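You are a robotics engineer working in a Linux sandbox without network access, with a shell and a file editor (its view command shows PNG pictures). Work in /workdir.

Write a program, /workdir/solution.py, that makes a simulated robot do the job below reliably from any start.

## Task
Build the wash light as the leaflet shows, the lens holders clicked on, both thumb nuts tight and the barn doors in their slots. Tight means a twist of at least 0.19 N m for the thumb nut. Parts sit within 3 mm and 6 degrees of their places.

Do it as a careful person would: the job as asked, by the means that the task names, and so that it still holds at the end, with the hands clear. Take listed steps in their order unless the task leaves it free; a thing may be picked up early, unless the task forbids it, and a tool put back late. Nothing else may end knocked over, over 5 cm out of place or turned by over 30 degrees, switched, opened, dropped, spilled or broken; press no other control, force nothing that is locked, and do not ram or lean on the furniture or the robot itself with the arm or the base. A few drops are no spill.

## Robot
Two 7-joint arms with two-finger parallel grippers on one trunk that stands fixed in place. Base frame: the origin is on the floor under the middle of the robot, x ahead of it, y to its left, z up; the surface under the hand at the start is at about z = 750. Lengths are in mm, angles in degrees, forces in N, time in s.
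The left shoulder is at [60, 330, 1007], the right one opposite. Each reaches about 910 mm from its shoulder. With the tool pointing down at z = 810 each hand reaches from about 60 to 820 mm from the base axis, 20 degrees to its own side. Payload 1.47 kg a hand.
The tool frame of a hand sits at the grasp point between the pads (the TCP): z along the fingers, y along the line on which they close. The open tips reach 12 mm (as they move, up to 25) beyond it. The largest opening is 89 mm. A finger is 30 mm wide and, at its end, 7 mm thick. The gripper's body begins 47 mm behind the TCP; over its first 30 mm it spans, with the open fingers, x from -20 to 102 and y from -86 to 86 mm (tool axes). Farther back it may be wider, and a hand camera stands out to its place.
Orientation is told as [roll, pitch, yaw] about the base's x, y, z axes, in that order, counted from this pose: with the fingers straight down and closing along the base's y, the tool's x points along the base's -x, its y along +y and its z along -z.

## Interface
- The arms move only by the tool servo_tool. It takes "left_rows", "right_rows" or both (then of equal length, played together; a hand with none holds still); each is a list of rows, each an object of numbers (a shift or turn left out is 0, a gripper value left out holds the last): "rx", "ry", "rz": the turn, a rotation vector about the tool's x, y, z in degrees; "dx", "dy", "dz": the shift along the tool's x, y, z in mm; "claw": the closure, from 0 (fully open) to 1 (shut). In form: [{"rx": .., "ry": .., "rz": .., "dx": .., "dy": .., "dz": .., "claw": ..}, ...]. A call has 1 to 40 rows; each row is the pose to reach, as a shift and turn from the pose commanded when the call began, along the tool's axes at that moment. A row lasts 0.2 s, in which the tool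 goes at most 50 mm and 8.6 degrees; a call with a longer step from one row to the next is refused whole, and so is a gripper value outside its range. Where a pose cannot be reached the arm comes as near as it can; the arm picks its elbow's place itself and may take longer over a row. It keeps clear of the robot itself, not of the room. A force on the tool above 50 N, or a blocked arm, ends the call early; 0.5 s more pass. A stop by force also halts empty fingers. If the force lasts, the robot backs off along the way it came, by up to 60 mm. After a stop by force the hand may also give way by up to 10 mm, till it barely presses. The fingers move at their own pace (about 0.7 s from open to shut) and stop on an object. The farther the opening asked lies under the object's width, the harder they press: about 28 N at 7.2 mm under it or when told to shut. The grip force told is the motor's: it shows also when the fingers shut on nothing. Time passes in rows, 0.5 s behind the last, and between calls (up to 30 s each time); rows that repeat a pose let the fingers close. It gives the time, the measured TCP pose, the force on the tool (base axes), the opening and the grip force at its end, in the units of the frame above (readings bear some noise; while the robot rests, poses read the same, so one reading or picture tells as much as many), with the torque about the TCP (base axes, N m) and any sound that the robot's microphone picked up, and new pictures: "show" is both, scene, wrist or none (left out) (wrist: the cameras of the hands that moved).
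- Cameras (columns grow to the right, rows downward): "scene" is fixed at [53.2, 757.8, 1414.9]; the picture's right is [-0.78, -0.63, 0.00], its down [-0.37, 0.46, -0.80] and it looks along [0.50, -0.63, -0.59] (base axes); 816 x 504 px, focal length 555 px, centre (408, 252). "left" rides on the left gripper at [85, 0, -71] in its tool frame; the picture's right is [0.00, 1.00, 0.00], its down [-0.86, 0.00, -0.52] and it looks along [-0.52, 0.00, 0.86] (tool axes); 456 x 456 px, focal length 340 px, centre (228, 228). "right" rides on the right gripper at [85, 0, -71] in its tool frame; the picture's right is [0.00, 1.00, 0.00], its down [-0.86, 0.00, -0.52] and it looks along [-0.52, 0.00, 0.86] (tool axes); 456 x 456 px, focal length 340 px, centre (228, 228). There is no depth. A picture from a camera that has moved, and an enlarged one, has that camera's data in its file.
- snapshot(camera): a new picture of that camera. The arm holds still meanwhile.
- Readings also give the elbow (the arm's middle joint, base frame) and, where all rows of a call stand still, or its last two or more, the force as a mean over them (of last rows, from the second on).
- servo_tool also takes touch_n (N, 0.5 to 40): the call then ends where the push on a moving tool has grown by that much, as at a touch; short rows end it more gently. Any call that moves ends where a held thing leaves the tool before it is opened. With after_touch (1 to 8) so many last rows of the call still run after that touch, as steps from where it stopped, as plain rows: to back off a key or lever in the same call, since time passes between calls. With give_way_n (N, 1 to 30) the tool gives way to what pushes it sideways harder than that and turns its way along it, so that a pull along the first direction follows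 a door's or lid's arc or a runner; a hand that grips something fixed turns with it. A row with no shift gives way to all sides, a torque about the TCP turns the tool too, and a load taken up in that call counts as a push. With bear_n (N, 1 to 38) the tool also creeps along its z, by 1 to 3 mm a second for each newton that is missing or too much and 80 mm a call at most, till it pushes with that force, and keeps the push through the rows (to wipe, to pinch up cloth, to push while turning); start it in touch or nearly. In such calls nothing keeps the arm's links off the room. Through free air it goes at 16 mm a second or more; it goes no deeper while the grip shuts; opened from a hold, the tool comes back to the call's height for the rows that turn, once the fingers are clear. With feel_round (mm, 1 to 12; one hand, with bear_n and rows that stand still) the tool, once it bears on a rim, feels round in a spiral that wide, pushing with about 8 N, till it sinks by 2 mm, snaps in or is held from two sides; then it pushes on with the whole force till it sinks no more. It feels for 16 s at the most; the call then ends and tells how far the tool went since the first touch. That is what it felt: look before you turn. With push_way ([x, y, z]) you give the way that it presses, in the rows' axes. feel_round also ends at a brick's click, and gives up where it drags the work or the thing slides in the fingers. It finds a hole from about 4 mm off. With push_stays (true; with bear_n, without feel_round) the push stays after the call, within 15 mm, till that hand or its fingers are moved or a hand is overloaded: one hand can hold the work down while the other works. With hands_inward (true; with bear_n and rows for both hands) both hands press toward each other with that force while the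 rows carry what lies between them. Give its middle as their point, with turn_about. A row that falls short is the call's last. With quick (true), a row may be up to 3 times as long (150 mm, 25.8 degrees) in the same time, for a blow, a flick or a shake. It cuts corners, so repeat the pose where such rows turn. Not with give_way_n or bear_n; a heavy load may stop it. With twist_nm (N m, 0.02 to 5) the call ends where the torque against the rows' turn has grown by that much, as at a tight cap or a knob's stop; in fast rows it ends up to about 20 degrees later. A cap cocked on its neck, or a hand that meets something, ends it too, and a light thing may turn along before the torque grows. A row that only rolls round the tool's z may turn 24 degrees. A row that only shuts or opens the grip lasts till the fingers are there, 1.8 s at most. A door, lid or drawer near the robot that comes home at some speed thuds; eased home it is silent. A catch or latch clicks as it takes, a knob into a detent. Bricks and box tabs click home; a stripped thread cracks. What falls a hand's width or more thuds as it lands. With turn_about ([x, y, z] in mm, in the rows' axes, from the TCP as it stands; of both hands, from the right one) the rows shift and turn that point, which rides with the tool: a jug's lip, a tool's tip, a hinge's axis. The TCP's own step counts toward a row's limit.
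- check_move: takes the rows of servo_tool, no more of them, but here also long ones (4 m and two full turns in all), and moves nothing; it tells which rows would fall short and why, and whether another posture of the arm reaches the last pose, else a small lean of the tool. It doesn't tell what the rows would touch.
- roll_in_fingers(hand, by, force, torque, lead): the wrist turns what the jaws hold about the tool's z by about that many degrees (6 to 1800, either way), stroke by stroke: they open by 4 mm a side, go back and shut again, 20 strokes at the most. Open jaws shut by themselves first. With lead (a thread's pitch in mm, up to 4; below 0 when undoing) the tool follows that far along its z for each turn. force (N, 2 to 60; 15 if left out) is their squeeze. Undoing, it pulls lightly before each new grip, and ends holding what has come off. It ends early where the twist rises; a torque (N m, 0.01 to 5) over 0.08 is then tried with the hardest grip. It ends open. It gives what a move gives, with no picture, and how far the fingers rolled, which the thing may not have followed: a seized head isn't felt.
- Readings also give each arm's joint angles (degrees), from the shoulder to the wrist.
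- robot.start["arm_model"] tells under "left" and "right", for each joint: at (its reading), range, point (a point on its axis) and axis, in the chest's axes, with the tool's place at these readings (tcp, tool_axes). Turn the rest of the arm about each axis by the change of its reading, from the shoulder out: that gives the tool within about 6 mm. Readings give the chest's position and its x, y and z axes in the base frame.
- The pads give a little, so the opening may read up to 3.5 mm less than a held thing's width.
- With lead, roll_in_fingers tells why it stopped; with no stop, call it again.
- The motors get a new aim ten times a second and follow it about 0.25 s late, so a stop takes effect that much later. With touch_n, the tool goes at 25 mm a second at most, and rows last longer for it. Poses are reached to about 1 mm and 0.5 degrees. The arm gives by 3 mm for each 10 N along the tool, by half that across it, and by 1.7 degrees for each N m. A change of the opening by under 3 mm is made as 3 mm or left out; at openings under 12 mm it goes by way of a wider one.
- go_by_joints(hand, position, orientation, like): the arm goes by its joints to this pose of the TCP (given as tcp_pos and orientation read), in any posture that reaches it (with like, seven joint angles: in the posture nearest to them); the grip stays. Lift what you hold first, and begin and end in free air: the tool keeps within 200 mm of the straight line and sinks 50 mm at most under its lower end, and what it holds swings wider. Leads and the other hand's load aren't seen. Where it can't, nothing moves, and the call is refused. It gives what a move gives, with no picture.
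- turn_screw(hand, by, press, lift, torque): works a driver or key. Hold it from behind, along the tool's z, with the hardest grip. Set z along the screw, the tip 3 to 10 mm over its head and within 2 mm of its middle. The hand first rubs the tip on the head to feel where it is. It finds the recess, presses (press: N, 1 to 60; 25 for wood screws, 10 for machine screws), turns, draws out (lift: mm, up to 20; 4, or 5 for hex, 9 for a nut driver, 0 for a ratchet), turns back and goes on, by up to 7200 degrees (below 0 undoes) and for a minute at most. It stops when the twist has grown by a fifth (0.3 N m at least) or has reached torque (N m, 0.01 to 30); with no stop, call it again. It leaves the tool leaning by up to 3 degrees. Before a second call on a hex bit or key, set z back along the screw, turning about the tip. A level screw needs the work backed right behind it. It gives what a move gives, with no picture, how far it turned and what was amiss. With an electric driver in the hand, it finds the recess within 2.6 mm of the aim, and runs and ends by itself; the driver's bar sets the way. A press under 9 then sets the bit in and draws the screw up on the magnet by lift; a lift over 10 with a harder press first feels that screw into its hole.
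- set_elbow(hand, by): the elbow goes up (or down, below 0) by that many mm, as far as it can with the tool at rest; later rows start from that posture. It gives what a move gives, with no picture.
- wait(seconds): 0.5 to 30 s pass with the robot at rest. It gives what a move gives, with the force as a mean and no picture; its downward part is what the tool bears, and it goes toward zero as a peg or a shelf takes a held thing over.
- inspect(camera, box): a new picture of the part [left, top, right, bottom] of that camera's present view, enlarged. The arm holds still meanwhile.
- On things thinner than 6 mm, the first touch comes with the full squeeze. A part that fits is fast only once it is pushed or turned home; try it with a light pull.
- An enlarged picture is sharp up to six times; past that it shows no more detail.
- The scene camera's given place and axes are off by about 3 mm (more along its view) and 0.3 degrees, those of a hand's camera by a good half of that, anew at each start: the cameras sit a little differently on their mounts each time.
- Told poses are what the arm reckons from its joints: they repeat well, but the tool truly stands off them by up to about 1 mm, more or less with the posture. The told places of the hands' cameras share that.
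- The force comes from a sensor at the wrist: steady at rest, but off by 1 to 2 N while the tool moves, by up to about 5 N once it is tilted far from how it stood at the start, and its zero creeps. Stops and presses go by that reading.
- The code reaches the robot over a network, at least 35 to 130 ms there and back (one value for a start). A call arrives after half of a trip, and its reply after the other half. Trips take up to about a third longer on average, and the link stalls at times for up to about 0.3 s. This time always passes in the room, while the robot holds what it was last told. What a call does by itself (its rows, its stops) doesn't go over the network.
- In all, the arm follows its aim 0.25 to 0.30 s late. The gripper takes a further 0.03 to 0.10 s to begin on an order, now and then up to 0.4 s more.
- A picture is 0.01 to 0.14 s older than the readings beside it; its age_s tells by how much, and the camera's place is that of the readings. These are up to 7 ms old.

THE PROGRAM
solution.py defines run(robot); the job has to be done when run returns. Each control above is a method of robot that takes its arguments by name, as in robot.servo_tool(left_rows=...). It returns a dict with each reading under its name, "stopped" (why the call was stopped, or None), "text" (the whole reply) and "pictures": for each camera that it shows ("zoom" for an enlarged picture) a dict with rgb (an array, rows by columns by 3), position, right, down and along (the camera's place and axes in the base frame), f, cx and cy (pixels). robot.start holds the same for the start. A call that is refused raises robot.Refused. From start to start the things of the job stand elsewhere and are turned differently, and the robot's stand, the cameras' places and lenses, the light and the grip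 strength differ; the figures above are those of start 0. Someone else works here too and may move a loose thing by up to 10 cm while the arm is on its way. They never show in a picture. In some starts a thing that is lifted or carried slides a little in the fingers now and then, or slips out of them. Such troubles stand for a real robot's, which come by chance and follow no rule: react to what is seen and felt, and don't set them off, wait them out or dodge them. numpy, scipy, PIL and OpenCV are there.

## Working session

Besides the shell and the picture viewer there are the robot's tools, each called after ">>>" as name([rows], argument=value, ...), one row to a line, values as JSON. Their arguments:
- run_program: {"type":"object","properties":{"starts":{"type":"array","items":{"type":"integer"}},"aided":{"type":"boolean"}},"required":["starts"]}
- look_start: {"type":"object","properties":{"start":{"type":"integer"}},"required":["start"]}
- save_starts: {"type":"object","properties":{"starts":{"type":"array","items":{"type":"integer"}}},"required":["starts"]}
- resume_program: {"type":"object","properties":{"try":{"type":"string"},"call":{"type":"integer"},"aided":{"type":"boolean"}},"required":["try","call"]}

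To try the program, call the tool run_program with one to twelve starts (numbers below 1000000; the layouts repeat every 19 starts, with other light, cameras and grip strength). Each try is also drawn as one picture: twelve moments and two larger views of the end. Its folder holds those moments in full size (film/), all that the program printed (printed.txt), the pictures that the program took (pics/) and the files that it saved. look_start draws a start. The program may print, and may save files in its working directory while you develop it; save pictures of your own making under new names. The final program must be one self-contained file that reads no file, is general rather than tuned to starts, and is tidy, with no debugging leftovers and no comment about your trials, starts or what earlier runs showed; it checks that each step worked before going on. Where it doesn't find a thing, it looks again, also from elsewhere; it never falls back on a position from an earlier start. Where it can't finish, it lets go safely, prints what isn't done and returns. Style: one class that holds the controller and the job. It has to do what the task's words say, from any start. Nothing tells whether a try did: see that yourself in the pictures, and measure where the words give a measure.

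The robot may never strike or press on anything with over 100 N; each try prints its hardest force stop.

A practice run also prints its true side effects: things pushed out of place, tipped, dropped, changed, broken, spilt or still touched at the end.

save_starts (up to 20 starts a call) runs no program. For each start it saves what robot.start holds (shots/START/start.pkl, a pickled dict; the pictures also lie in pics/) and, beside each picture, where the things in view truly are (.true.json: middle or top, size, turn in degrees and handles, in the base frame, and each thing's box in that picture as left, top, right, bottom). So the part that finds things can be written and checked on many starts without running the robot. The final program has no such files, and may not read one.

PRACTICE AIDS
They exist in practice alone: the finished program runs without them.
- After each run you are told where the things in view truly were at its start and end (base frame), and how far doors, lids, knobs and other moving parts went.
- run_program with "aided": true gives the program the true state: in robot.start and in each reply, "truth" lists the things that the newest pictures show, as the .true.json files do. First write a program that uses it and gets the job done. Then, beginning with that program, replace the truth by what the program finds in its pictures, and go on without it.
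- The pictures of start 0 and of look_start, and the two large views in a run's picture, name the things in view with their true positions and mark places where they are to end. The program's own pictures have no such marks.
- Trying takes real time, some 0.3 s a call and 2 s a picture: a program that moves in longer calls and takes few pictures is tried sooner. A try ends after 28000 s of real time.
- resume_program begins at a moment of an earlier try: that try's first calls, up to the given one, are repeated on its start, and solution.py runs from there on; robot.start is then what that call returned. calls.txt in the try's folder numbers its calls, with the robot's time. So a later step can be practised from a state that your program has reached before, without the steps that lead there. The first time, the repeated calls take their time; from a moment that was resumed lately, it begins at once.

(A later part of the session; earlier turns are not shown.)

```bash
cd /workdir; cat src/c_vision.py src/d_find.py
```

```text
# ---------------------------------------------------------------- fitting models to edges

def widening(piece, z):
    return 1 + piece.flare / piece.a * (z - piece.low) / max(piece.high - piece.low, 1)


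def filled(model, points, margin=-0.3):
    """Which points (in the model's frame) lie in its material, grown by the margin."""
    inside = np.zeros(points.shape[:-1], bool)
    for piece in model:
        x, y, z = points[..., 0] - piece.x, points[..., 1] - piece.y, points[..., 2]
        if piece.form == "hole":
            inside &= ~((x * x + y * y < (piece.a - margin) ** 2) & (z > piece.low - 1) & (z < piece.high + 1))
            continue
        grow = margin - piece.bevel / 2
        level = (z > piece.low - grow) & (z < piece.high + grow)
        if piece.form == "disc":
            inside |= level & (x * x + y * y < (piece.a + grow) ** 2)
        else:
            inside |= level & (abs(x) < piece.a * widening(piece, z) + grow) & (abs(y) < piece.b + grow)
    return inside


def perimeter(piece, gap):
    """Points round a piece's plan, and the level normals that point out of the material."""
    if piece.form == "block":
        points, normals = [], []
        for nx, ny in ((1, 0), (0, 1), (-1, 0), (0, -1)):
            out, along = (piece.a, piece.b) if nx else (piece.b, piece.a)
            count = max(2, int(2 * along / gap))
            run = (np.arange(count) + 0.5) / count * 2 * along - along
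            points.append(np.c_[nx * out - ny * run, ny * out + nx * run])
            normals.append(np.tile([nx, ny], (count, 1)))
        return np.vstack(points) + [piece.x, piece.y], np.vstack(normals).astype(float)
    angle = np.linspace(0, 2 * np.pi, max(20, int(2 * np.pi * piece.a / gap)), endpoint=False)
    radial = np.c_[np.cos(angle), np.sin(angle)]
    return radial * piece.a + [piece.x, piece.y], -radial if piece.form == "hole" else radial


def upright_edges(piece, eye):
    """Where the walls of a piece turn away from the eye: (point, normal) in plan."""
    middle = np.array([piece.x, piece.y])
    to_eye = eye[:2] - middle
    if piece.form == "disc" and np.hypot(*to_eye) > piece.a + 3:
        base, spread = np.arctan2(to_eye[1], to_eye[0]), np.arccos(piece.a / np.hypot(*to_eye))
        normals = [np.array([np.cos(a), np.sin(a)]) for a in (base - spread, base + spread)]
        return [(middle + piece.a * n, n) for n in normals]
    if piece.form == "block":
        corners = [np.array(s) * [piece.a, piece.b] for s in itertools.product((1, -1), repeat=2)]
        return [(middle + c, np.sign(c)) for c in corners if np.prod((to_eye - c) * np.sign(c)) < 0]
    return []


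def outline(model, eye, gap):
    """Points on the model's silhouette: rows of place, tangent, outward normal and tone."""
    rows = [np.zeros((0, 10))]
    for piece in (p for p in model if p.tone is not None):
        plan, normal = perimeter(piece, gap)
        zero, bevel = np.zeros((len(plan), 1)), piece.bevel
        profile = [(bevel, piece.low, -90, -45), (0, piece.low + bevel, -45, 0),
                   (0, piece.high - bevel, 0, 45), (bevel, piece.high, 45, 90)]
        for inset, z, *slopes in profile[2:] if piece.form == "hole" and piece.low else profile:
            place = np.c_[(plan - inset * normal) * [widening(piece, z), 1], zero + z]
            faces = [np.c_[normal * np.cos(s), zero + np.sin(s)] for s in np.radians(slopes)]
            seen = [np.sum(face * (eye - place), 1) > 0 for face in faces]
            row = np.c_[place, -normal[:, 1], normal[:, 0], zero, faces[0] + faces[1], zero + piece.tone]
            rows.append(row[seen[0] != seen[1]])
        for (x, y), out in upright_edges(piece, eye):
            for z in np.arange(piece.low + bevel + 1, piece.high - bevel - 0.9, gap):
                here, above = x * widening(piece, z), x * widening(piece, z + 1)
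                rows.append([[here, y, z, above - here, 0, 1, *out, 0, piece.tone]])
    return np.vstack(rows)


def sight_lines(points, eye):
    """Points along the way from each of these points toward the eye."""
    way = (eye - points) / np.linalg.norm(eye - points, axis=1, keepdims=True)
    return points[:, None] + way[:, None] * np.arange(1, 120, 1.3)[:, None]


def edge_profiles(model, frame, view, blockers, reach, gap):
    """The outline points that are neither hidden nor dark on dark, and the picture's edges across each."""
    eye = apply(inverse(frame), view.camera[:3, 3])
    rows = outline(model, eye, gap)
    pixels, depth = project(view, apply(frame, rows[:, :3]))
    keep = sample(view.open, pixels[None])[0] > 0.99 if len(rows) else np.zeros(0, bool)
    rows, pixels, depth = rows[keep], pixels[keep], depth[keep]
    sight, dark = sight_lines(rows[:, :3], eye), rows[:, 9] < 0
    beyond, hidden = 2 * rows[dark, None, :3] - sight[dark], np.zeros(len(rows), bool)
    for other, other_frame in [(model, frame), *blockers]:
        change = inverse(other_frame) @ frame
        hidden |= filled(other, apply(change, sight), -0.3 if other_frame is frame else 0.5).any(1)
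        hidden[dark] |= filled([piece for piece in other if piece.tone == -1], apply(change, beyond)).any(1)
    tangent = project(view, apply(frame, rows[:, :3] + 0.1 * rows[:, 3:6]))[0] - pixels
    outward = project(view, apply(frame, rows[:, :3] + 0.1 * rows[:, 6:9]))[0] - pixels
    length = np.linalg.norm(tangent, axis=1)
    keep = ~hidden & (length * depth / view.f > 0.02)
    if keep.sum() < 3:
        return None
    rows, pixels, scale = rows[keep], pixels[keep], view.f / depth[keep]
    tangent = tangent[keep] / length[keep, None]
    normal = tangent[:, ::-1] * [1, -1]
    normal *= np.where(np.sum(normal * outward[keep], 1) < 0, -1, 1)[:, None]
    span = int(2 * min(reach * np.median(scale), 70)) + 8
    across = pixels[:, None] + normal[:, None] * (np.arange(-span, span + 1) / 2)[:, None]
    colour = sum(sample(view.smooth, across + side * tangent[:, None]) for side in (-1, 0, 1)) / 3
    slope = ndimage.gaussian_filter1d(colour, 1.3, axis=1, order=1) * 2
    strength = np.linalg.norm(slope, axis=2)
    strength[slope.sum(2) * rows[:, 9:] > 0] = 0
    strength[sample(view.open, across) < 0.5] = 0
    contrast = strength / (2.5 + 0.03 * np.linalg.norm(colour, axis=2))
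    return SimpleNamespace(points=rows[:, :3], pixels=pixels, normal=normal, scale=scale,
                           strength=strength, contrast=contrast, span=span)


def edge_peaks(found):
    """Offsets (pixels) of the edges across each outline point, and their weights."""
    before, here, after = found.strength[:, :-2], found.strength[:, 1:-1], found.strength[:, 2:]
    peak = (here > before) & (here >= after) & (found.contrast[:, 1:-1] > 1)
    fine = 0.5 * (before - after) / np.minimum(before - 2 * here + after, -1e-6)
    offset = (np.arange(1, 2 * found.span) - found.span + np.clip(fine, -0.5, 0.5)) / 2
    return offset, peak * np.minimum(found.contrast[:, 1:-1], 8)


def coarse_step(sets, spread):
    """The change of the parameters that lays the most outline points on edges."""
    rng = np.random.default_rng(0)
    best = np.zeros((1, len(spread)))
    for width, blur, count in ((1.0, 1.6, 2500), (0.3, 0.8, 1200), (0.1, 0.4, 600)):
        tries = best[rng.integers(len(best), size=count)] + rng.normal(size=(count, len(spread))) * spread * width
        tries = np.vstack([best, tries])
        score = np.zeros(len(tries))
        for found in sets:
            merit = np.clip(found.contrast - 0.6, 0, 2.5)
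            size = max(1, int(2 * blur * np.median(found.scale)))
            merit = ndimage.uniform_filter1d(ndimage.maximum_filter1d(merit, size, axis=1), size + 1, axis=1)
            some = np.arange(0, len(merit), 1 + len(merit) // 250)
            index = np.clip(np.rint(2 * tries @ found.slope[some].T).astype(int) + found.span, 0, 2 * found.span)
            score += merit[some, index].mean(1) * len(merit)
        score *= 1 - 0.01 * np.sum((tries / spread) ** 2, 1)
        best = tries[np.argsort(-score)[:12]]
    return best[0]


def fit(model, views, place, spread, blockers=(), reach=8.0, gap=1.5):
    """Fit the parameters x of place(x, view), a pose of the model, to the views.

    x is expected to be zero within spread. The result's support is the share of the visible
    outline that lies on an edge, and its error the uncertainty that is left of x.
    """
    spread = np.array(spread, float)
    x = np.zeros(len(spread))
    result = SimpleNamespace(x=x, frame=place(x, views[0]), support=0.0, count=0, error=spread)
    for coarse, width in ((True, reach), (False, 2.5), (False, 1.5)):
        sets = []
        for view in views:
            frame = place(x, view)
            found = edge_profiles(model, frame, view, blockers, width, gap)
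            if found:
                moved = [project(view, apply(place(x + 0.01 * e, view), found.points))[0] for e in np.eye(len(x))]
                found.slope = np.stack([np.sum((m - found.pixels) * found.normal, 1) * 100 for m in moved], 1)
                found.offset, found.weight = edge_peaks(found)
                sets.append(found)
        if not sets:
            return result
        step = coarse_step(sets, spread) if coarse else np.zeros(len(x))
        for tolerance in (0.8, 0.6, 0.45, 0.35, 0.3):
            matrix, vector = np.diag(spread ** -2.0), -(x + step) / spread ** 2
            hits = []
            for found in sets:
                miss = found.offset - (found.slope @ step)[:, None]
                allowed = np.maximum(tolerance * found.scale, 2.0 * tolerance)[:, None]
                weight = found.weight * np.exp(-0.5 * (miss / allowed) ** 2)
                chosen = np.arange(len(miss)), weight.argmax(1)
                hits.append((weight[chosen] > 0) & (abs(miss[chosen]) < 1.6 * allowed[:, 0]))
                trust = np.minimum(found.weight[chosen], 3) / 3 * np.exp(-0.5 * (miss[chosen] / allowed[:, 0]) ** 2)
                matrix = matrix + (found.slope.T * trust) @ found.slope
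                vector = vector + (found.slope.T * trust) @ miss[chosen]
            step = step + np.linalg.solve(matrix, vector)
        x = x + step
    hits = np.concatenate(hits)
    return SimpleNamespace(x=x, frame=place(x, views[0]), support=float(hits.mean()), count=int(hits.sum()),
                           error=np.sqrt(np.diag(np.linalg.inv(matrix))))


# ---------------------------------------------------------------- finding things by colour

def ramp(value, zero, one):
    return np.clip((value - zero) / (one - zero), 0, 1)


def bench_colour(smooth):
    """The colour of the green bench top in a picture, or None if it shows too little of it."""
    red, green, blue = smooth.reshape(-1, 3)[::7].T
    bench = (green > 1.2 * red) & (green > 0.9 * blue) & (blue > red) & (green > 40)
    return np.median(np.c_[red, green, blue][bench], 0) if bench.mean() > 0.04 else None


def colours(view):
    """How far each pixel is of each colour, judged against the bench top."""
    if view.colours is None:
        red, green, blue = np.moveaxis(view.smooth / view.bench * [0.69, 1.0, 0.87], 2, 0).astype(np.float32) + 0.02
        dark = ramp(np.maximum(red, green), 0.5, 0.33)
        bare = ramp(green / red, 1.17, 1.3) * ramp(blue / green, 1.25, 1.1) * ramp(green, 0.2, 0.35)
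        brown = ramp(green / red, 0.8, 0.7)
        grey = ramp(green / red, 1.27, 1.15) * ramp(blue / red, 0.7, 0.85) * ramp(red, 0.35, 0.55)
        pale, bluish = grey * ramp(red, 0.7, 1.0), ramp(blue / green, 1.3, 1.6)
        view.colours = dict(dark=dark, bare=bare, brown=brown, grey=grey, pale=pale, dim=(1 - pale) * (1 - bare),
                            black=np.maximum(dark, grey * ramp(red, 1.2, 0.95)) * (1 - bluish),
                            any=1 - bare, blue=bluish,
                            brass=ramp(blue / green, 0.72, 0.58) * ramp(green / red, 0.58, 0.68))
    return view.colours


def plane_warp(view, z, corner, cell):
    """The perspective map from the cells of a level plane to the pixels of a view."""
    lens = np.array([[view.f, 0, view.centre[0] - 0.5], [0, view.f, view.centre[1] - 0.5], [0, 0, 1]])
    return lens @ inverse(view.camera)[:3] @ np.array([[0, cell, corner[0]], [cell, 0, corner[1]], [0, 0, z], [0, 0, 1]])


def plan_view(views, colour, z, corner, shape, cell):
    """A map (rows along x) of a colour on a level plane; steep views count most."""
    total, weights = np.zeros(shape, np.float32), np.full(shape, 1e-3, np.float32)
    xs, ys = corner[0] + cell * np.arange(shape[0])[:, None], corner[1] + cell * np.arange(shape[1])
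    for view in views:
        seen = cv2.warpPerspective(np.dstack([colours(view)[colour], view.open]), plane_warp(view, z, corner, cell),
                                   shape[::-1], flags=cv2.INTER_LINEAR | cv2.WARP_INVERSE_MAP)
        eye, along = view.camera[:3, 3], view.camera[:3, 2]
        ahead = (xs - eye[0]) * along[0] + (ys - eye[1]) * along[1] + (z - eye[2]) * along[2] > 0
        weight = seen[..., 1] * ahead / (1 + ((xs - eye[0]) ** 2 + (ys - eye[1]) ** 2) / (eye[2] - z) ** 2) ** 3
        total += weight * seen[..., 0]
        weights += weight
    return total / weights


def matches(pattern, views, floor, middle, half, count):
    """Where in a region of a level floor a pattern shows best: (score, frame), best first."""
    size = max(abs(points).max() for _, _, points in pattern)
    cell = 2.0 if size < 40 else 3.0
    rim = int(1.5 * size / cell) + 2
    rows, columns = (int(2 * h / cell) for h in half)
    corner = np.subtract(middle[:2], half)
    maps = [plan_view(views, colour, floor + z, corner - rim * cell, (rows + 2 * rim, columns + 2 * rim), cell)
            for colour, z, _ in pattern]
    best, turns = np.zeros((rows, columns), np.float32), np.zeros((rows, columns))
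    for turn in range(0, 360, 5) if size >= 40 else (0,):
        score = 1.0
        for chart, (_, _, points) in zip(maps, pattern):
            cells = np.rint(points @ pose(yaw=turn)[:2, :2].T / cell).astype(int) + rim
            score = score * sum(chart[i:i + rows, j:j + columns] for i, j in cells) / len(cells)
        turns[score > best] = turn
        best = np.maximum(best, score)
    best **= 2 / len(maps)
    peaks = np.argwhere((best == ndimage.maximum_filter(best, int(size / cell) * 2 + 1)) & (best > 0.15))
    found = [(float(best[i, j]), pose([*(corner + cell * np.array([i, j])), floor], turns[i, j])) for i, j in peaks]
    return sorted(found, key=lambda match: -match[0])[:count]


def nudged(frame, x):
    """A frame shifted by two or three numbers and, with a fourth, turned about its own upright."""
    x = np.r_[x, 0, 0]
    return shifted(frame, x[:3]) @ pose(yaw=x[3])


def measure(kind, frame, views, spread=4.0, blockers=()):
    """Fit a thing that stands near this frame: the best fit of the views that see it most steeply."""
    top = apply(frame, (0, 0, kind.model[0].high))
    views = [view for view in views if sample(view.open, project(view, top[None, None])[0])[0, 0] > 0.5] or views
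    views = sorted(views, key=lambda view: apart(view.camera[:3, 3], top))[:3]
    square = kind.model[0].form == "block" and slant(frame) < 5
    spreads = (spread, spread, 0.4, spread * 0.6) if square else (spread, spread)
    fits = [fit(kind.model, [view], lambda x, _: nudged(frame, x), spreads, blockers, reach=2.5 * spread + 2)
            for view in views]
    return max(fits, key=lambda found: found.support * min(found.count, 40))


def with_yoke(frame, views):
    """The housing's frame, turned so that its y axis points to the yoke."""
    def seen_through(side):
        pixels = [(view, project(view, apply(side, YOKE)[None])[0]) for view in views]
        return max(np.mean(sample(colours(view)["bare"] * view.open, at)) for view, at in pixels)

    return min((frame, frame @ pose(yaw=180)), key=seen_through)
```

```bash
cd /workdir; cat src/e_hand.py src/e_locate.py
```

```text
# ---------------------------------------------------------------- the hands' shape and reach

DOWN = np.diag([-1.0, 1.0, -1.0, 1.0])
SHOULDERS = {"left": np.array([60.0, 330.0, 1007.0]), "right": np.array([60.0, -330.0, 1007.0])}
SIDES = {"left": 1, "right": -1}


def other_than(hand):
    return next(other for other in SIDES if other != hand)


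def tool(xyz, yaw, lean=0.0):
    """A pose of the tool; a lean above zero lifts the side of its camera."""
    return pose(xyz, yaw, lean) @ DOWN


def closure(opening):
    return float(np.interp(opening, (0, 17.8, 36, 48.6, 61.9, 88.9), (1, 0.8, 0.6, 0.45, 0.3, 0)))


def tip_depth(opening):
    """How far the fingertips reach beyond the TCP."""
    return np.sqrt(55 ** 2 - ((opening - 18) / 2) ** 2) - 29.7


def fingers(opening):
    """Pads, their ribs and their links, in the tool frame."""
    tip, inner = tip_depth(opening), opening / 2
    return [block(half_x, half_y, low, high, (0, side * (inner + half_y)))
            for side in (-1, 1) for half_x, half_y, low, high in
            ((15, 3.5, tip - 42, tip), (13, 6.5, tip - 42, tip - 10), (16, 13, -60, tip - 36))]


def finger_mask(view, tcp, opening):
    """1 where a hand camera's picture is free of its own fingers and of its border."""
    mask = np.zeros(view.smooth.shape[:2], np.float32)
    mask[3:-3, 3:-3] = 1
    for box in fingers(opening):
        corners = [(box.x + x * box.a, box.y + y * box.b, z) for x in (-1, 1) for y in (-1, 1)
                   for z in (box.low, box.high)]
        hull = cv2.convexHull(np.rint(project(view, apply(tcp, corners))[0]).astype(np.int32))
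        cv2.fillConvexPoly(mask, hull, 0)
        cv2.polylines(mask, [hull], True, 0, 5)
    return mask


@functools.lru_cache(maxsize=64)
def underside(opening):
    """Points (tool frame) that span the hand's lower faces, with a margin under the body."""
    points = [np.c_[grid(np.linspace(-box.a, box.a, 7), np.linspace(-box.b, box.b, 3) + box.y), [box.high] * 21]
              for box in fingers(opening)]
    for xs, z in ((np.linspace(-22, 104, 16), -41), (np.linspace(-55, 115, 12), -72)):
        plan = grid(xs, np.linspace(-86, 86, 21))
        points.append(np.c_[plan, np.full(len(plan), z)])
    return np.vstack(points)


def hull_points(solid):
    """Points round the foot and the top of each piece of a solid."""
    return [np.vstack([np.c_[plan, np.full(len(plan), z)] for z in (piece.low, piece.high)])
            for piece in solid for plan in [perimeter(piece, 4)[0]]]


def grip_on(kind, lean):
    """The tool's pose in the frame of a part that it holds with this lean."""
    slope, tip = np.radians(lean), tip_depth(kind.width)
    floor = PLATE if kind is COVER else 39 * is_door(kind)
    tips = max(kind.tips, floor + 2.5 + 15 * abs(np.sin(slope)))
    return tool((0, 0, tips + 5 / np.cos(slope)), 0, lean) @ pose((0, 0, 5 - tip))


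def hold_of(grip, width, by, merit):
    return SimpleNamespace(grip=grip, width=width, by=by, merit=merit)


def holds_on(kind):
    """Ways to take up a part that lies any way up: by its top, or by its foot from the side or below."""
    holds = [hold_of(grip_on(kind, lean), kind.width, "top", 4 - abs(lean) / (6 if kind is COVER else 16))
             for lean in range(-32, 33, 8)]
    if kind is COVER:
        return holds
    tip, spin = tip_depth(kind.foot_width), pose(yaw=90 * is_door(kind))
    grips = [(spin @ tool((0, 0, kind.foot + 2.5), 0, side * lean) @ pose((-side * 17.5, 0, depth - tip)), depth)
             for side in (-1, 1) for lean in (range(45, 136, 5) if is_door(kind) else (90,))
             for depth in ((1.5, 3.5, 6, 10) if is_door(kind) else (3, 6, 10))]
    grips += [(spin @ tool((0, 0, kind.foot - tip), 0, 180), 10)]
    return holds + [hold_of(grip, kind.foot_width, "foot", np.sqrt(depth) - 1.5) for grip, depth in grips]


def pinches_on(kind):
    """Ways that only serve to lift a part out of a tight spot: from end to end, or across."""
    if kind is COVER:
        return []
    widest = max(kind.model, key=lambda piece: piece.a)
    spots = [(pose((0, 0, widest.high / 2), roll=roll), widest.high) for roll in (-90, 90)]
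    if is_door(kind):
        spots += [(pose((side * (kind.length - 12), 0, 58), turn, side * lean * np.cos(np.radians(turn))), kind.width)
                  for side in (-1, 1) for lean in (0, 45, 90) for turn in HALF_TURN]
        spots += [(pose((x, 0, 42.5), roll=roll), 58.3) for x in (-50, 50) for roll in (-90, 90) if kind is LONG_DOOR]
    else:
        spots += [(pose((0, 0, (widest.low + widest.high) / 2), 0, lean), kind.width) for lean in range(0, 360, 60)]
    return [hold_of(spot @ tool((0, 0, 0), 0, lean) @ pose((aside, 0, depth - tip_depth(width))), width, "side",
                    np.sqrt(depth) - abs(aside) / 8 - 1)
            for spot, width in spots for lean in (-20, 0, 20) for aside in (-10, 0, 10) for depth in (0.8, 3.5, 8)]


def between(start, goal, share):
    """The pose at this share of the straight way from one pose to another."""
    turn = Rotation.from_matrix(start[:3, :3].T @ goal[:3, :3]).as_rotvec()
    frame = shifted(start, share * (goal[:3, 3] - start[:3, 3]))
    frame[:3, :3] = start[:3, :3] @ Rotation.from_rotvec(share * turn).as_matrix()
    return frame


def difference(start, goal):
    """Shift (mm) and turn (degrees) from one pose to another, along the axes of the first."""
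    change = inverse(start) @ goal
    return change[:3, 3], Rotation.from_matrix(change[:3, :3]).as_rotvec(degrees=True)


def spare_reach(hand, frame):
    """How much farther the arm could stretch at this pose of its tool."""
    axis = frame[:3, 2]
    arm = frame[:3, 3] - 247 * axis - SHOULDERS[hand]
    along = arm @ axis
    return 649 - np.hypot(np.linalg.norm(arm - along * axis) - 76, along)


def bearing(hand, frame):
    x, y, _ = frame[:3, 3] - SHOULDERS[hand]
    return np.degrees(np.arctan2(y, x))


def wrist_turn(hand, frame):
    """About how far the last joint is from the middle of its range."""
    return wrap(heading(frame) - bearing(hand, frame) - 180)


def within_reach(hand, frame, spare=10.0):
    """The pose, drawn toward the shoulder as far as it must be."""
    inward = -pose(yaw=bearing(hand, frame))[:3, 0]
    for _ in range(60):
        if spare_reach(hand, frame) >= spare:
            break
        frame = shifted(frame, 3 * inward)
    return frame


def sweep(hand, start, goal, bow=0.0):
    """Poses from start to goal that swing about the shoulder, bowed to one side by so much."""
    ends = [(apart(frame[:3, 3], SHOULDERS[hand]), bearing(hand, frame), wrist_turn(hand, frame), frame[2, 3])
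            for frame in (start, goal)]
    leans = [pose(yaw=-heading(frame)) @ shifted(frame, -frame[:3, 3]) for frame in (start, goal)]
    turned = abs(ends[1][1] + ends[1][2] - ends[0][1] - ends[0][2])
    length = apart(start[:3, 3], goal[:3, 3])
    count = int(max(np.hypot(length, 2.4 * bow) / 25, turned / 7.5)) + 1
    aside, path = np.cross(goal[:3, 3] - start[:3, 3], (0, 0, 1)) / max(length, 1), []
    for share in np.linspace(0, 1, count + 1):
        radius, way, turn, z = np.multiply(ends[0], 1 - share) + np.multiply(ends[1], share)
        x, y, _ = SHOULDERS[hand] + radius * pose(yaw=way)[:3, 0] + bow * np.sin(np.pi * share) * aside
        path.append(pose((x, y, z), way + turn + 180) @ between(*leans, share))
    return path


# ---------------------------------------------------------------- a map of heights

CELL, CORNER, SHAPE = 2.0, np.array([0.0, -800.0]), (550, 800)
MARGINS = (2, 4, 6, 10, 14)


def cells(points):
    index = np.rint((np.asarray(points)[..., :2] - CORNER) / CELL).astype(int)
    return np.clip(index[..., 0], 0, SHAPE[0] - 1), np.clip(index[..., 1], 0, SHAPE[1] - 1)


def around(spot, radius):
    return np.hypot(*(CELL * np.indices(SHAPE) + (CORNER - spot[:2])[:, None, None])) < radius


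def grown(chart, margin):
    size = 2 * int(margin / CELL) + 1
    return cv2.dilate(chart, cv2.getStructuringElement(cv2.MORPH_ELLIPSE, (size, size)))


def clear_levels(path, points, heights):
    """How high the tool must be along a path for these points of it to pass over the heights."""
    levels = [frame[2, 3] + 14 + np.max(heights[cells(placed)] - placed[:, 2])
              for frame in path for placed in [apply(frame, points)]]
    return ndimage.maximum_filter1d(levels, 3)


def thing_of(kind, frame, base=None, fallen=False):
    """A thing on the bench, or on the housing or the rack as its base; fallen if not ready to be built in."""
    return SimpleNamespace(kind=kind, frame=frame, base=base, fallen=fallen)


def with_things(heights, things):
    """A map of heights with the solids of these things added."""
    heights = heights.copy()
    for thing in things:
        for points in hull_points(thing.kind.solid):
            points, mask = apply(thing.frame, points), np.zeros(SHAPE, np.uint8)
            cv2.fillConvexPoly(mask, cv2.convexHull(np.stack(cells(points)[::-1], 1).astype(np.int32)), 1)
            heights[mask > 0] = np.maximum(heights[mask > 0], points[:, 2].max())
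    return heights


def backdrop(views, floor, things):
    """The bench's free top, and the heights of what stands behind it: a bin, the leaning leaflet."""
    bare = (plan_view(views, "bare", floor, CORNER, SHAPE, CELL) > 0.25).astype(np.float32)
    taken = with_things(np.zeros(SHAPE, np.float32), things) > 0
    top = (ndimage.binary_opening(bare > 0, iterations=3) | taken).astype(np.float32)
    top, rows = ndimage.binary_fill_holes(grown(1 - grown(top, 36), 36) == 0), np.arange(SHAPE[0])[:, None]
    foot = np.maximum.accumulate(rows * top)
    heights = np.clip((rows - foot) * CELL * 1.45, 0, 270) * (foot > 0)
    blue = ndimage.binary_opening(plan_view(views, "blue", floor, CORNER, SHAPE, CELL) > 0.4, iterations=5)
    heights = np.maximum(heights, 135 * grown(blue.astype(np.float32), 8))
    return top & (heights == 0), (floor + heights).astype(np.float32)


# ---------------------------------------------------------------- finding a part that lies any way up

def middle_of(kind):
    return np.array([0, 0, kind.solid[0].high / 2])


def size_of(kind):
    return np.hypot(kind.solid[0].a, middle_of(kind)[2])


def whole_model(kind):
    return kind.model + HOLDER_FLOOR * (kind is HOLDER) + COVER.solid[:1] * (kind is COVER)


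def screen_of(kind):
    """What a thing hides of others."""
    return kind.solid[:1] if kind is HOUSING or kind is RACK else kind.model


def turned(frame, kind, x):
    """A part's frame, shifted by three numbers and turned about its middle by three more."""
    middle = pose(middle_of(kind))
    return shifted(frame, x[:3]) @ middle @ pose((0, 0, 0), x[5], x[4], x[3]) @ inverse(middle)


def outline_table(kind, count=400, samples=48):
    """Directions all round a part and its outline as seen from each: places about its middle, tangents."""
    z = np.linspace(-1, 1, count)
    angle = 2.39996 * np.arange(count)
    ways, table = np.c_[np.sqrt(1 - z * z)[:, None] * np.c_[np.cos(angle), np.sin(angle)], z], []
    model = kind.solid if kind is COVER or kind is HOLDER else kind.model
    for eye in middle_of(kind) + 320 * ways:
        rows = outline(model, eye, 1.5 + size_of(kind) / 15)
        rows = rows[~filled(model, sight_lines(rows[:, :3], eye)).any(1)]
        table.append(rows[np.linspace(0, len(rows) - 1, samples).astype(int), :6] - np.r_[middle_of(kind), 0, 0, 0])
    return ways.astype(np.float32), np.array(table, np.float32)


def clues(view, kind, things, heights, top):
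    """What a picture tells of a part: where it has its colour, its edges, and how deep it sees."""
    warp = plane_warp(view, heights.min(), CORNER, CELL)
    known = 1 - cv2.warpPerspective(top.astype(np.uint8), warp, view.open.shape[::-1], flags=cv2.INTER_NEAREST)
    alike = [thing for thing in things if thing.kind is kind or (thing.kind is not RACK and kind is not NUT)]
    for points in (apply(thing.frame, points) for thing in alike for points in hull_points(thing.kind.solid)):
        pixels, depth = project(view, points)
        if depth.min() > 20:
            cv2.fillConvexPoly(known, cv2.convexHull(np.rint(pixels).astype(np.int32)), 1)
    colour = colours(view)[kind.colour]
    slope = sum(unit * cv2.Sobel(view.smooth, cv2.CV_32F, *order) / 8 for unit, order in ((1, (1, 0)), (1j, (0, 1))))
    edge = np.sum(slope ** 2, 2)
    contrast = np.sqrt(abs(edge)) / (2.5 + 0.03 * np.linalg.norm(view.smooth, axis=2))
    edge *= ramp(contrast, 0.3, 1.5) / (abs(edge) + 1e-6)
    maps = np.dstack([colour * (1 - 0.75 * known) - 1.5 * (1 - colour), edge.real, edge.imag]) * view.open[..., None]
    eye, hidden = view.camera[:3, 3], heights.copy()
    row, column = (eye[:2] - CORNER) / CELL
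    for share in np.arange(0.01, 0.5, 0.01):
        warp = np.array([[1 - share, 0, share * column], [0, 1 - share, share * row]])
        ahead = cv2.warpAffine(heights, warp, SHAPE[::-1], flags=cv2.INTER_NEAREST | cv2.WARP_INVERSE_MAP)
        hidden = np.maximum(hidden, (ahead - share * eye[2]) / (1 - share))
    return SimpleNamespace(view=view, maps=maps.astype(np.float32), hidden=hidden - 4)


def likeness(table, turns, middles, all_clues, blur):
    """How well a part with these turns (matrices) and middles would agree with the pictures."""
    ways, outlines = table
    turns, middles = turns.astype(np.float32), middles.astype(np.float32)[:, None]
    scores = np.zeros(len(turns))
    for clue in all_clues:
        maps = cv2.GaussianBlur(clue.maps, (0, 0), blur)
        rows = outlines[np.argmax(((clue.view.camera[:3, 3] - middles) @ turns)[:, 0] @ ways.T, 1)]
        places, tangents = rows[..., :3] @ turns.transpose(0, 2, 1), rows[..., 3:] @ turns.transpose(0, 2, 1)
        points = middles + places
        pixels, centres = project(clue.view, points)[0], project(clue.view, middles)[0]
        along = (project(clue.view, points + tangents)[0] - pixels) @ [1, 1j]
        along = along ** 2 / (abs(along) ** 2 + 0.1)
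        edges = sample(maps, pixels)
        merit = -(1 + blur / 2) * (edges[..., 1] * along.real + edges[..., 2] * along.imag)
        merit += sum(sample(maps[..., 0], centres + share * (pixels - centres)) for share in (0.5, 0.85)) / 2
        scores += np.mean(merit * (points[..., 2] > clue.hidden[cells(points)]), 1)
    return scores / min(len(all_clues), 5)


def resting_levels(kind, turns, middles, heights):
    """How high the middle of a part with these turns lies when it rests on the heights."""
    points = np.vstack(hull_points([piece for piece in kind.model if piece.form != "hole"]))
    points = (points[::1 + len(points) // 60] - middle_of(kind)) @ turns.transpose(0, 2, 1)
    return np.max(heights[cells(middles[:, None] + 0.85 * points)] - points[..., 2], 1)


def first_guesses(kind, all_clues, heights, region, rng, count=24000):
    """Turns and middles for a part: at rest on something, and where the pictures have its colour."""
    size, places = size_of(kind), np.argwhere(region)
    plan = CORNER + CELL * places[rng.integers(len(places), size=30 * count)]
    low, high = heights[cells(plan)], grown(heights, size)[cells(plan)]
    middles = np.c_[plan, low + rng.random(len(plan)) * np.minimum(high - low + size, 2.5 * size)]
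    votes = sum(sample(clue.maps[..., 0], project(clue.view, middles.reshape(30, -1, 3))[0]).ravel()
                * (middles[:, 2] > clue.hidden[cells(middles)]) for clue in all_clues)
    chance = np.clip(votes - 0.2, 1e-4, 2) ** 1.5
    middles = middles[rng.choice(len(middles), count, p=chance / chance.sum())] + rng.normal(0, 1.5, (count, 3))
    tilts = np.where(rng.random(count) < 0.6, rng.choice([0, 180, 90, 90, 90, 90], count), rng.uniform(0, 180, count))
    if kind is COVER:
        tilts = abs(rng.normal(0, 15, count))
    spins = rng.uniform(0, 360, count) * (rng.random(count) < (0.35 if is_door(kind) else 1))
    angles = np.c_[spins, tilts, rng.uniform(0, 360, count)]
    turns = Rotation.from_euler("zxz", angles, degrees=True).as_matrix()
    resting = resting_levels(kind, turns, middles, heights)
    middles[:, 2] = np.where(abs(resting - middles[:, 2]) < 0.8 * size, resting, middles[:, 2])
    return turns, middles


def best_and_varied(scores, turns, middles, size, count, alike):
    """The indices of so many of the best guesses, with no more than so many that are alike."""
    sorts = np.rint(np.c_[middles[:, :2] / size, 0.8 * turns[:, :, 2]])
    taken, chosen = collections.Counter(), []
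    for index in np.argsort(-scores):
        taken[sorts[index].tobytes()] += 1
        chosen += [index] * (taken[sorts[index].tobytes()] <= alike)
        if len(chosen) == count:
            break
    return chosen


def good_guesses(kind, table, all_clues, heights, region, known, rng):
    """Search by chance and refinement: a few scores and frames, none with its middle at a known place."""
    size = size_of(kind)

    def rated(turns, middles, step):
        fresh = np.all([np.linalg.norm(middles - place, axis=1) > radius for place, radius in known], 0)
        blur = 0.7 + step * (0.8 + size / 20)
        return likeness(table, turns, middles, all_clues, blur) * fresh * region[cells(middles)]

    turns, middles = first_guesses(kind, all_clues, heights, region, rng)
    scores = rated(turns, middles, 1)
    for count, alike, step in ((400, 6, 1), (250, 4, 0.8), (150, 3, 0.6), (100, 2, 0.5), (60, 2, 0.35),
                               (40, 1, 0.25), (25, 1, 0.15), (16, 1, 0.1)):
        best = best_and_varied(scores, turns, middles, size, count, alike)
        shape = len(best), 5000 // len(best)
        changes = rng.normal(0, step, (*shape, 6)) * np.linspace(0, 1, shape[1])[:, None]
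        swings = Rotation.from_rotvec(0.4 * changes[..., 3:].reshape(-1, 3)).as_matrix().reshape(*shape, 3, 3)
        turns, middles = turns[best, None] @ swings, middles[best, None] + (3 + size / 8) * changes[..., :3]
        scores = rated(turns.reshape(-1, 3, 3), middles.reshape(-1, 3), step).reshape(shape)
        best = np.arange(len(best)), scores.argmax(1)
        turns, middles, scores = turns[best], middles[best], scores[best]
    return [(scores[i], np.vstack([np.c_[turns[i], middles[i] - turns[i] @ middle_of(kind)], (0, 0, 0, 1)]))
            for i in best_and_varied(scores, turns, middles, size, 8, 1)]


def locate(kind, views, things, heights, top, region, rng, least=0.6):
    """The frame of a part that is not one of these things and lies in a region of the bench's top, or None."""
    table, core = outline_table(kind), -grown(-heights, 6)
    all_clues = [clues(view, kind, things, heights, top) for view in views]
    known = [(apply(thing.frame, middle_of(kind)), 10) for thing in things if thing.kind is kind]
    blockers, found = [(screen_of(thing.kind), thing.frame) for thing in things], []
    for _ in range(3):
        guesses = good_guesses(kind, table, all_clues, heights, region, known, rng)
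        known.append((apply(guesses[0][1], middle_of(kind)), 22))
        guesses += [(score, turned(frame, kind, (0, 0, 0, 180, 0, 0))) for score, frame in guesses if kind is HOLDER]
        for score, start in guesses:
            fitted = fit(whole_model(kind), views, lambda x, _: turned(start, kind, x), (1.2, 1.2, 1.2, 3, 3, 3),
                         blockers, reach=5.0, gap=1.5 + size_of(kind) / 50)
            middle = apply(fitted.frame, middle_of(kind))
            sunk = resting_levels(kind, fitted.frame[None, :3, :3], middle[None], core)[0] - middle[2]
            merit = fitted.support + 0.15 * min(score, 1.2) - 0.04 * np.clip(sunk - 1.5, 0, 4)
            found.append((merit * ramp(fitted.count, 30, 90), fitted.frame))
        merit, frame = max(found, key=lambda option: option[0])
        print("  locate", round(merit, 2), apply(frame, middle_of(kind)).round(), round(slant(frame)))  #DEV
        if merit > 0.8:
            break
    return frame if merit > least else None
```

```bash
cd /workdir; sed -n 1,290p src/f_robot.py
```

```text
# ---------------------------------------------------------------- the controller and the job

class Setback(Exception):
    """A step did not work; it can be tried again."""


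class WashLight:
    SURVEY = ((300, 160, 1100, 10, 0), (560, 170, 1100, 10, 0), (700, 230, 1090, 165, 20),
              (600, 360, 1100, 60, 0), (330, 330, 1100, 70, 0))
    BENCH = (530, 50), (380, 620)
    LEANS = (0, 8, -8, 16, -16, 24, 32)
    LOOK = 65.0
    TORQUE = 0.28
    MEETING = 400.0, 0.0, 1030.0
    PATIENCE = 24

    def __init__(self, robot):
        self.robot, self.readings = robot, dict(robot.start)
        self.mounts = {hand: inverse(self.tcp(hand)) @ camera_of(robot.start["pictures"][hand]) for hand in SIDES}
        self.bench = {hand: np.array([80.0, 118.0, 102.0]) for hand in SIDES}
        self.floor = 750.0
        self.top, self.ground = None, np.full(SHAPE, self.floor, np.float32)
        self.housing = self.rack = self.held = None
        self.loose, self.strayed, self.built, self.slack, self.shunned, self.sounds = [], [], [], [], [], []
        self.steps = [list(step) for step in STEPS]
        self.parked, self.last_seen, self.rng = set(), {}, np.random.default_rng(0)

    # ------------------------------------------------------------ readings and moves

    def call(self, control, **arguments):
        try:
            reply = getattr(self.robot, control)(**arguments)
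        except self.robot.Refused as refusal:
            raise Setback(f"a move was refused: {refusal}") from refusal
        self.readings.update(reply)
        self.sounds += [sound for sound in ("snap", "click", "pop", "crack") if sound in str(reply.get("heard"))]
        return reply

    def tcp(self, hand):
        roll, pitch, yaw = self.readings[hand + "_orientation"]
        return pose(self.readings[hand + "_tcp_pos"], yaw, pitch, roll) @ DOWN

    def opening(self, hand):
        return self.readings[hand + "_grip_width"]

    def holds(self, hand):
        return self.held is not None and self.held.hand == hand

    def play(self, hand, rows, **options):
        """Run rows; a part that has left the fingers meanwhile is a setback."""
        reply = self.call("servo_tool", **{hand + "_rows": rows}, **options)
        if self.holds(hand) and (abs(self.opening(hand) - self.held.width) > min(3.0, 0.6 * self.held.width)):
            self.strayed.append(thing_of(self.held.kind, self.tcp(hand) @ self.held.frame))
            self.held = None
            raise Setback("it slipped out of the fingers")
        return reply

    def move(self, hand, goals, step=40.0, opening=None, **options):
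        """Go straight through these poses; tells whether the move was stopped."""
        poses, here, turned = [], self.tcp(hand), 0.0
        for goal in goals:
            shift, turn = (np.linalg.norm(part) for part in difference(here, goal))
            count = int(max(shift / step, turn / 7.6)) + 1
            poses += [between(here, goal, (i + 1) / count) for i in range(count)]
            here, turned = goal, turned + turn
        size = 20 if turned > 150 else 40
        grip = {} if opening is None else {"claw": closure(opening)}
        for first in range(0, len(poses), size):
            if first and np.linalg.norm(difference(self.tcp(hand), poses[first - 1])[0]) > 8:
                return True
            rows = [dict(zip(("dx", "dy", "dz", "rx", "ry", "rz"), map(float, np.r_[difference(self.tcp(hand), goal)])),
                         **grip) for goal in poses[first:first + size]]
            if self.play(hand, rows, **options)["stopped"]:
                return True
        return False

    def rise(self, hand, by, step=30.0):
        path = [within_reach(hand, shifted(self.tcp(hand), (0, 0, by * share)), 2) for share in (0.4, 1)]
        self.move(hand, path, step)

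    def set_fingers(self, hand, opening):
        return self.call("servo_tool", **{hand + "_rows": [{"claw": closure(opening)}]})

    def bear(self, hand, force, rows, **options):
        """Push straight down with this force for so many rows."""
        down = [float(value) for value in -self.tcp(hand)[2, :3]]
        reply = self.play(hand, [{"dz": 0.0}] * rows, bear_n=force, push_way=down, **options)
        self.log(hand, "bear %s %s" % (force, options), reply)  #DEV
        return reply

    def ease(self, hand):
        """Take the push off, so that the arm does not spring when the fingers open."""
        if self.readings[hand + "_wrist_force"][2] > 4:
            self.bear(hand, 1.5, 6, give_way_n=1)

    def release(self, hand):
        """Let go and rise; the fingers stay so close to a door that it cannot tip in its slot."""
        self.ease(hand)
        width, self.held = self.held.width, None
        self.set_fingers(hand, width + (8 if width > 6 else 3.6))
        self.rise(hand, 45, 9.0)

    def travel(self, hand, goal, opening=None):
        """Go to a pose through free air, no higher than needed to clear what stands on the way."""
        self.park(other_than(hand))
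        self.parked.discard(hand)
        self.swing(hand, goal, opening)

    def free_route(self, hand, goal, opening):
        """The way of an empty hand: over all that stands between here and the goal."""
        path = sweep(hand, self.tcp(hand), goal)
        points = np.vstack([underside(self.opening(hand)), underside(self.opening(hand) if opening is None else opening)])
        levels = np.maximum(clear_levels(path, points, grown(self.heights(), 24)), [frame[2, 3] for frame in path])
        levels = np.minimum(np.maximum.accumulate(levels), np.maximum.accumulate(levels[::-1])[::-1])
        return [shifted(frame, (0, 0, z - frame[2, 3])) for frame, z in zip(path, levels)]

    def carrying_route(self, hand, goal):
        """The way of a held part: low and over the bare bench, where it comes to least harm if it falls."""
        part = apply(self.held.frame, np.vstack(hull_points(self.held.kind.solid)))
        points, heights = np.vstack([underside(self.held.width), part]), grown(self.heights(), 20)
        crowded = grown(((heights > self.floor + 5) | ~self.top).astype(np.float32), 20)
        routes = []
        for bow in (0, 40, -40, 80, -80, 130, -130):
            path = sweep(hand, self.tcp(hand), goal, bow)
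            levels = clear_levels(path, points, heights)
            levels[[0, -1]] = np.maximum(levels[[0, -1]], (path[0][2, 3], path[-1][2, 3]))
            path = [shifted(frame, (0, 0, z - frame[2, 3])) for frame, z in zip(path, levels)]
            if bow == 0 or all(spare_reach(hand, frame) > 10 and abs(wrist_turn(hand, frame)) < 160
                               and apart(frame[:3, 3], SHOULDERS[hand]) > 260 for frame in path):
                under = [apply(frame, part) for frame in path]
                risk = sum(1 + 4 * crowded[cells(at)].mean() + 12 * np.mean(~self.top[cells(at)])
                           + (at[:, 2].min() - self.floor) / 50 for at in under)
                routes.append((risk, path))
        return min(routes, key=lambda route: route[0])[1]

    def swing(self, hand, goal, opening=None):
        if self.holds(hand):
            path = [within_reach(hand, frame) for frame in self.carrying_route(hand, goal)]
            stopped = self.move(hand, [path[0], *path], 26.0) or self.move(hand, [goal], 5.0, touch_n=10)
        else:
            self.straighten(hand, 55)
            path = [within_reach(hand, frame) for frame in self.free_route(hand, goal, opening)]
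            stopped = self.move(hand, [path[0], *path, path[-1], goal], 40.0, opening)
        if not stopped and self.at(hand, goal, 12.0) and not self.at(hand, goal, 2.0):
            self.move(hand, [goal])
        if stopped and self.top is not None:
            self.strayed += self.bases_near(goal[:3, 3])
        if stopped or not self.at(hand, goal, 4.0):
            self.shunned.append((hand, goal))
            self.straighten(hand, 20)
            raise Setback("the arm does not get there")

    def at(self, hand, goal, tolerance):
        shift, turn = difference(self.tcp(hand), goal)
        return np.linalg.norm(shift) < tolerance and np.linalg.norm(turn) < tolerance / 2

    def straighten(self, hand, twist):
        """If the arm is twisted by more than this, bring its elbow back over the line to the hand."""
        joints, side = self.readings[hand + "_joint angles"], SIDES[hand]
        if abs(joints[2]) < twist:
            return
        lack = self.floor + 240 + 60 * self.holds(hand) - self.tcp(hand)[2, 3]
        if lack > 0:
            self.rise(hand, lack, 40.0)
        here = self.tcp(hand)
        like = [-side * bearing(hand, here), 10, 0, joints[3], 0, 70, side * wrist_turn(hand, here)]
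        with contextlib.suppress(Setback):
            self.call("go_by_joints", hand=hand, position=list(self.readings[hand + "_tcp_pos"]),
                      orientation=list(self.readings[hand + "_orientation"]), like=[float(angle) for angle in like])

    def park(self, hand):
        if hand not in self.parked:
            self.swing(hand, tool((290, 560 * SIDES[hand], 1040), 110 * SIDES[hand]))
            self.straighten(hand, 30)
            self.parked.add(hand)

    # ------------------------------------------------------------ looking

    def look(self, hand):
        """A picture of a hand's camera, taken when the arm has come to rest."""
        picture = self.play(hand, [{"dz": 0.0}], show="wrist")["pictures"][hand]
        smooth = cv2.GaussianBlur(np.asarray(picture["rgb"], np.float32), (0, 0), 0.6)
        bench = bench_colour(smooth)
        self.bench[hand] = self.bench[hand] if bench is None else bench
        view = SimpleNamespace(hand=hand, tcp=self.tcp(hand), camera=self.tcp(hand) @ self.mounts[hand],
                               f=picture["f"], centre=np.array([picture["cx"], picture["cy"]]), smooth=smooth,
                               bench=self.bench[hand], colours=None)
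        view.open = finger_mask(view, view.tcp, self.opening(hand))
        return view

    def looks_from(self, lookouts):
        """Pictures from these hands and poses, as far as the arms get there."""
        views = []
        for hand, goal in lookouts:
            try:
                self.travel(hand, goal, None if self.holds(hand) else 89)
                views.append(self.look(hand))
            except Setback:
                self.back_off()
        if not views:
            raise Setback("the arm does not get to where it would look from")
        return views

    def lookouts(self):
        """Hands and poses whose pictures cover the whole bench."""
        return [(hand, tool((x, side * y, z), side * yaw, lean))
                for hand, side in SIDES.items() for x, y, z, yaw, lean in self.SURVEY]

    def lookouts_over(self, spot, height, turns, hand=None, back=0.0):
        """A hand and poses from which it sees a spot from several sides, standing back by so much."""
        hand = hand or max(SIDES, key=lambda name: 60 * (name not in self.parked) - apart(spot, SHOULDERS[name]))
        over = within_reach(hand, tool((spot[0], spot[1], self.floor + height), 0), 25)
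        turns = sorted(turns, key=lambda turn: -turn * wrist_turn(hand, self.tcp(hand)))
        poses = [tool(over[:3, 3], bearing(hand, over) + 180 + turn) @ pose((back, 0, 0)) for turn in turns]
        return [(hand, within_reach(hand, frame, 20)) for frame in poses]

    def calibrate(self, hand):
        """Find how the camera truly sits on its hand by looking at the housing from four sides."""
        lookouts = self.lookouts_over(self.housing[:3, 3], BOARD + 130, (-140, -50, 40, 130), hand)
        views = self.looks_from(lookouts)
        housing = self.find_big(HOUSING, views, self.housing[:3, 3], (130, 130))
        if housing is None:
            raise Setback("the housing is not where it was")

        def place(x, view):
            return view.camera @ inverse(view.camera @ pose(x[4:7], *x[7:10])) @ nudged(housing, x[:4])

        found = fit(HOUSING.model, views, place, (3, 3, 0.4, 1, 2.2, 2.2, 2.2, 0.17, 0.17, 0.17), gap=2.5)
        print("calib", hand, found.x.round(2), round(found.support, 2))  #DEV
        if found.support < 0.7:
            raise Setback("the housing looks different from side to side")
        self.mounts[hand] = self.mounts[hand] @ pose(found.x[4:7], *found.x[7:10])
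        self.housing = nudged(housing, found.x[:4])
        return views

    def find_big(self, kind, views, middle, half, height=0.0):
        """The frame of the housing, the cover or the rack, or None."""
        doors = [(thing.kind, inverse(self.rack) @ thing.frame) for thing in self.on(kind) if kind is RACK]
        plates = [apply(place, grid(np.linspace(-0.8, 0.8, 6) * door.length, (0,), (0,)))[:, :2] for door, place in doors]
        pattern = kind.pattern + [("dark", 70, np.vstack(plates))] if doors else kind.pattern
        for _, frame in matches(pattern, views, self.floor + height, middle, half, 3):
            found = measure(kind, frame, views, blockers=[(door.model, frame @ place) for door, place in doors])
            if found.support > 0.55:
                return shifted(found.frame, (0, 0, -found.x[2]))
        return None

    def find_small(self, kind, views, middle, half):
        """Note the parts of a kind that stand free on the bench and are not known yet."""
        heights, found = self.heights(), []
        for score, frame in matches(kind.pattern, views, self.floor, middle, half, 10):
            if score > 0.35 and heights[cells(frame[:3, 3])] < self.floor + 5:
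                fitted = measure(kind, frame, views)
                if fitted.support > 0.45 and score + fitted.support > 1.05:
                    found.append((score + fitted.support, fitted.frame))
        found.sort(key=lambda match: -match[0])
        self.loose += [thing_of(kind, frame) for _, frame in found[:self.unseen(kind)]]

    def find_base(self, kind, views, middle, half):
        """Look for the housing or the rack in these pictures; tells whether it was found."""
        covered = kind is HOUSING and any(part is COVER for part, _ in self.built)
        frame = self.find_big(COVER if covered else kind, views, middle, half, COVER_FOOT * covered)
        if frame is None:
            return False
        frame = frame @ pose((0, 0, -COVER_FOOT * covered))
        flipped = kind is HOUSING and abs(wrap(heading(frame) - heading(self.housing))) > 90
        self.shift(kind, frame @ pose(yaw=180 * flipped))
        return True

    def search_base(self, kind, spot):
        """Look for the housing or the rack round the spot where it was last, then over the whole bench."""
        print("  search", kind.name, np.round(spot))  #DEV
        views = self.looks_from(self.lookouts_over(spot, 290, (-100, 100), self.held and self.held.hand))
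        if self.find_base(kind, views, spot, (170, 170)):
            return
        if not self.find_base(kind, views + self.looks_from(self.lookouts()), *self.BENCH):
            raise Setback(f"the {kind.name} is not to be seen")

    def look_round(self, kind, spot):
        """Look at a spot from all sides for a part of a kind, and note it; tells whether it is there."""
        turns = np.arange(-140, 141, 70) + self.rng.uniform(-12, 12)
        views = self.looks_from(self.lookouts_over(spot, 200 + size_of(kind), turns, back=70))
        for base in self.bases_near(spot):
            self.find_base(base.kind, views, base.frame[:3, 3], (60, 60))
        near = self.top & around(spot, 190)
        frame = self.find_big(COVER, views, spot, (150, 150)) if kind is COVER else None
        if frame is None and near.any():
            frame = locate(kind, views, self.things(), self.heights(), self.top, near, self.rng)
        if frame is not None:
```

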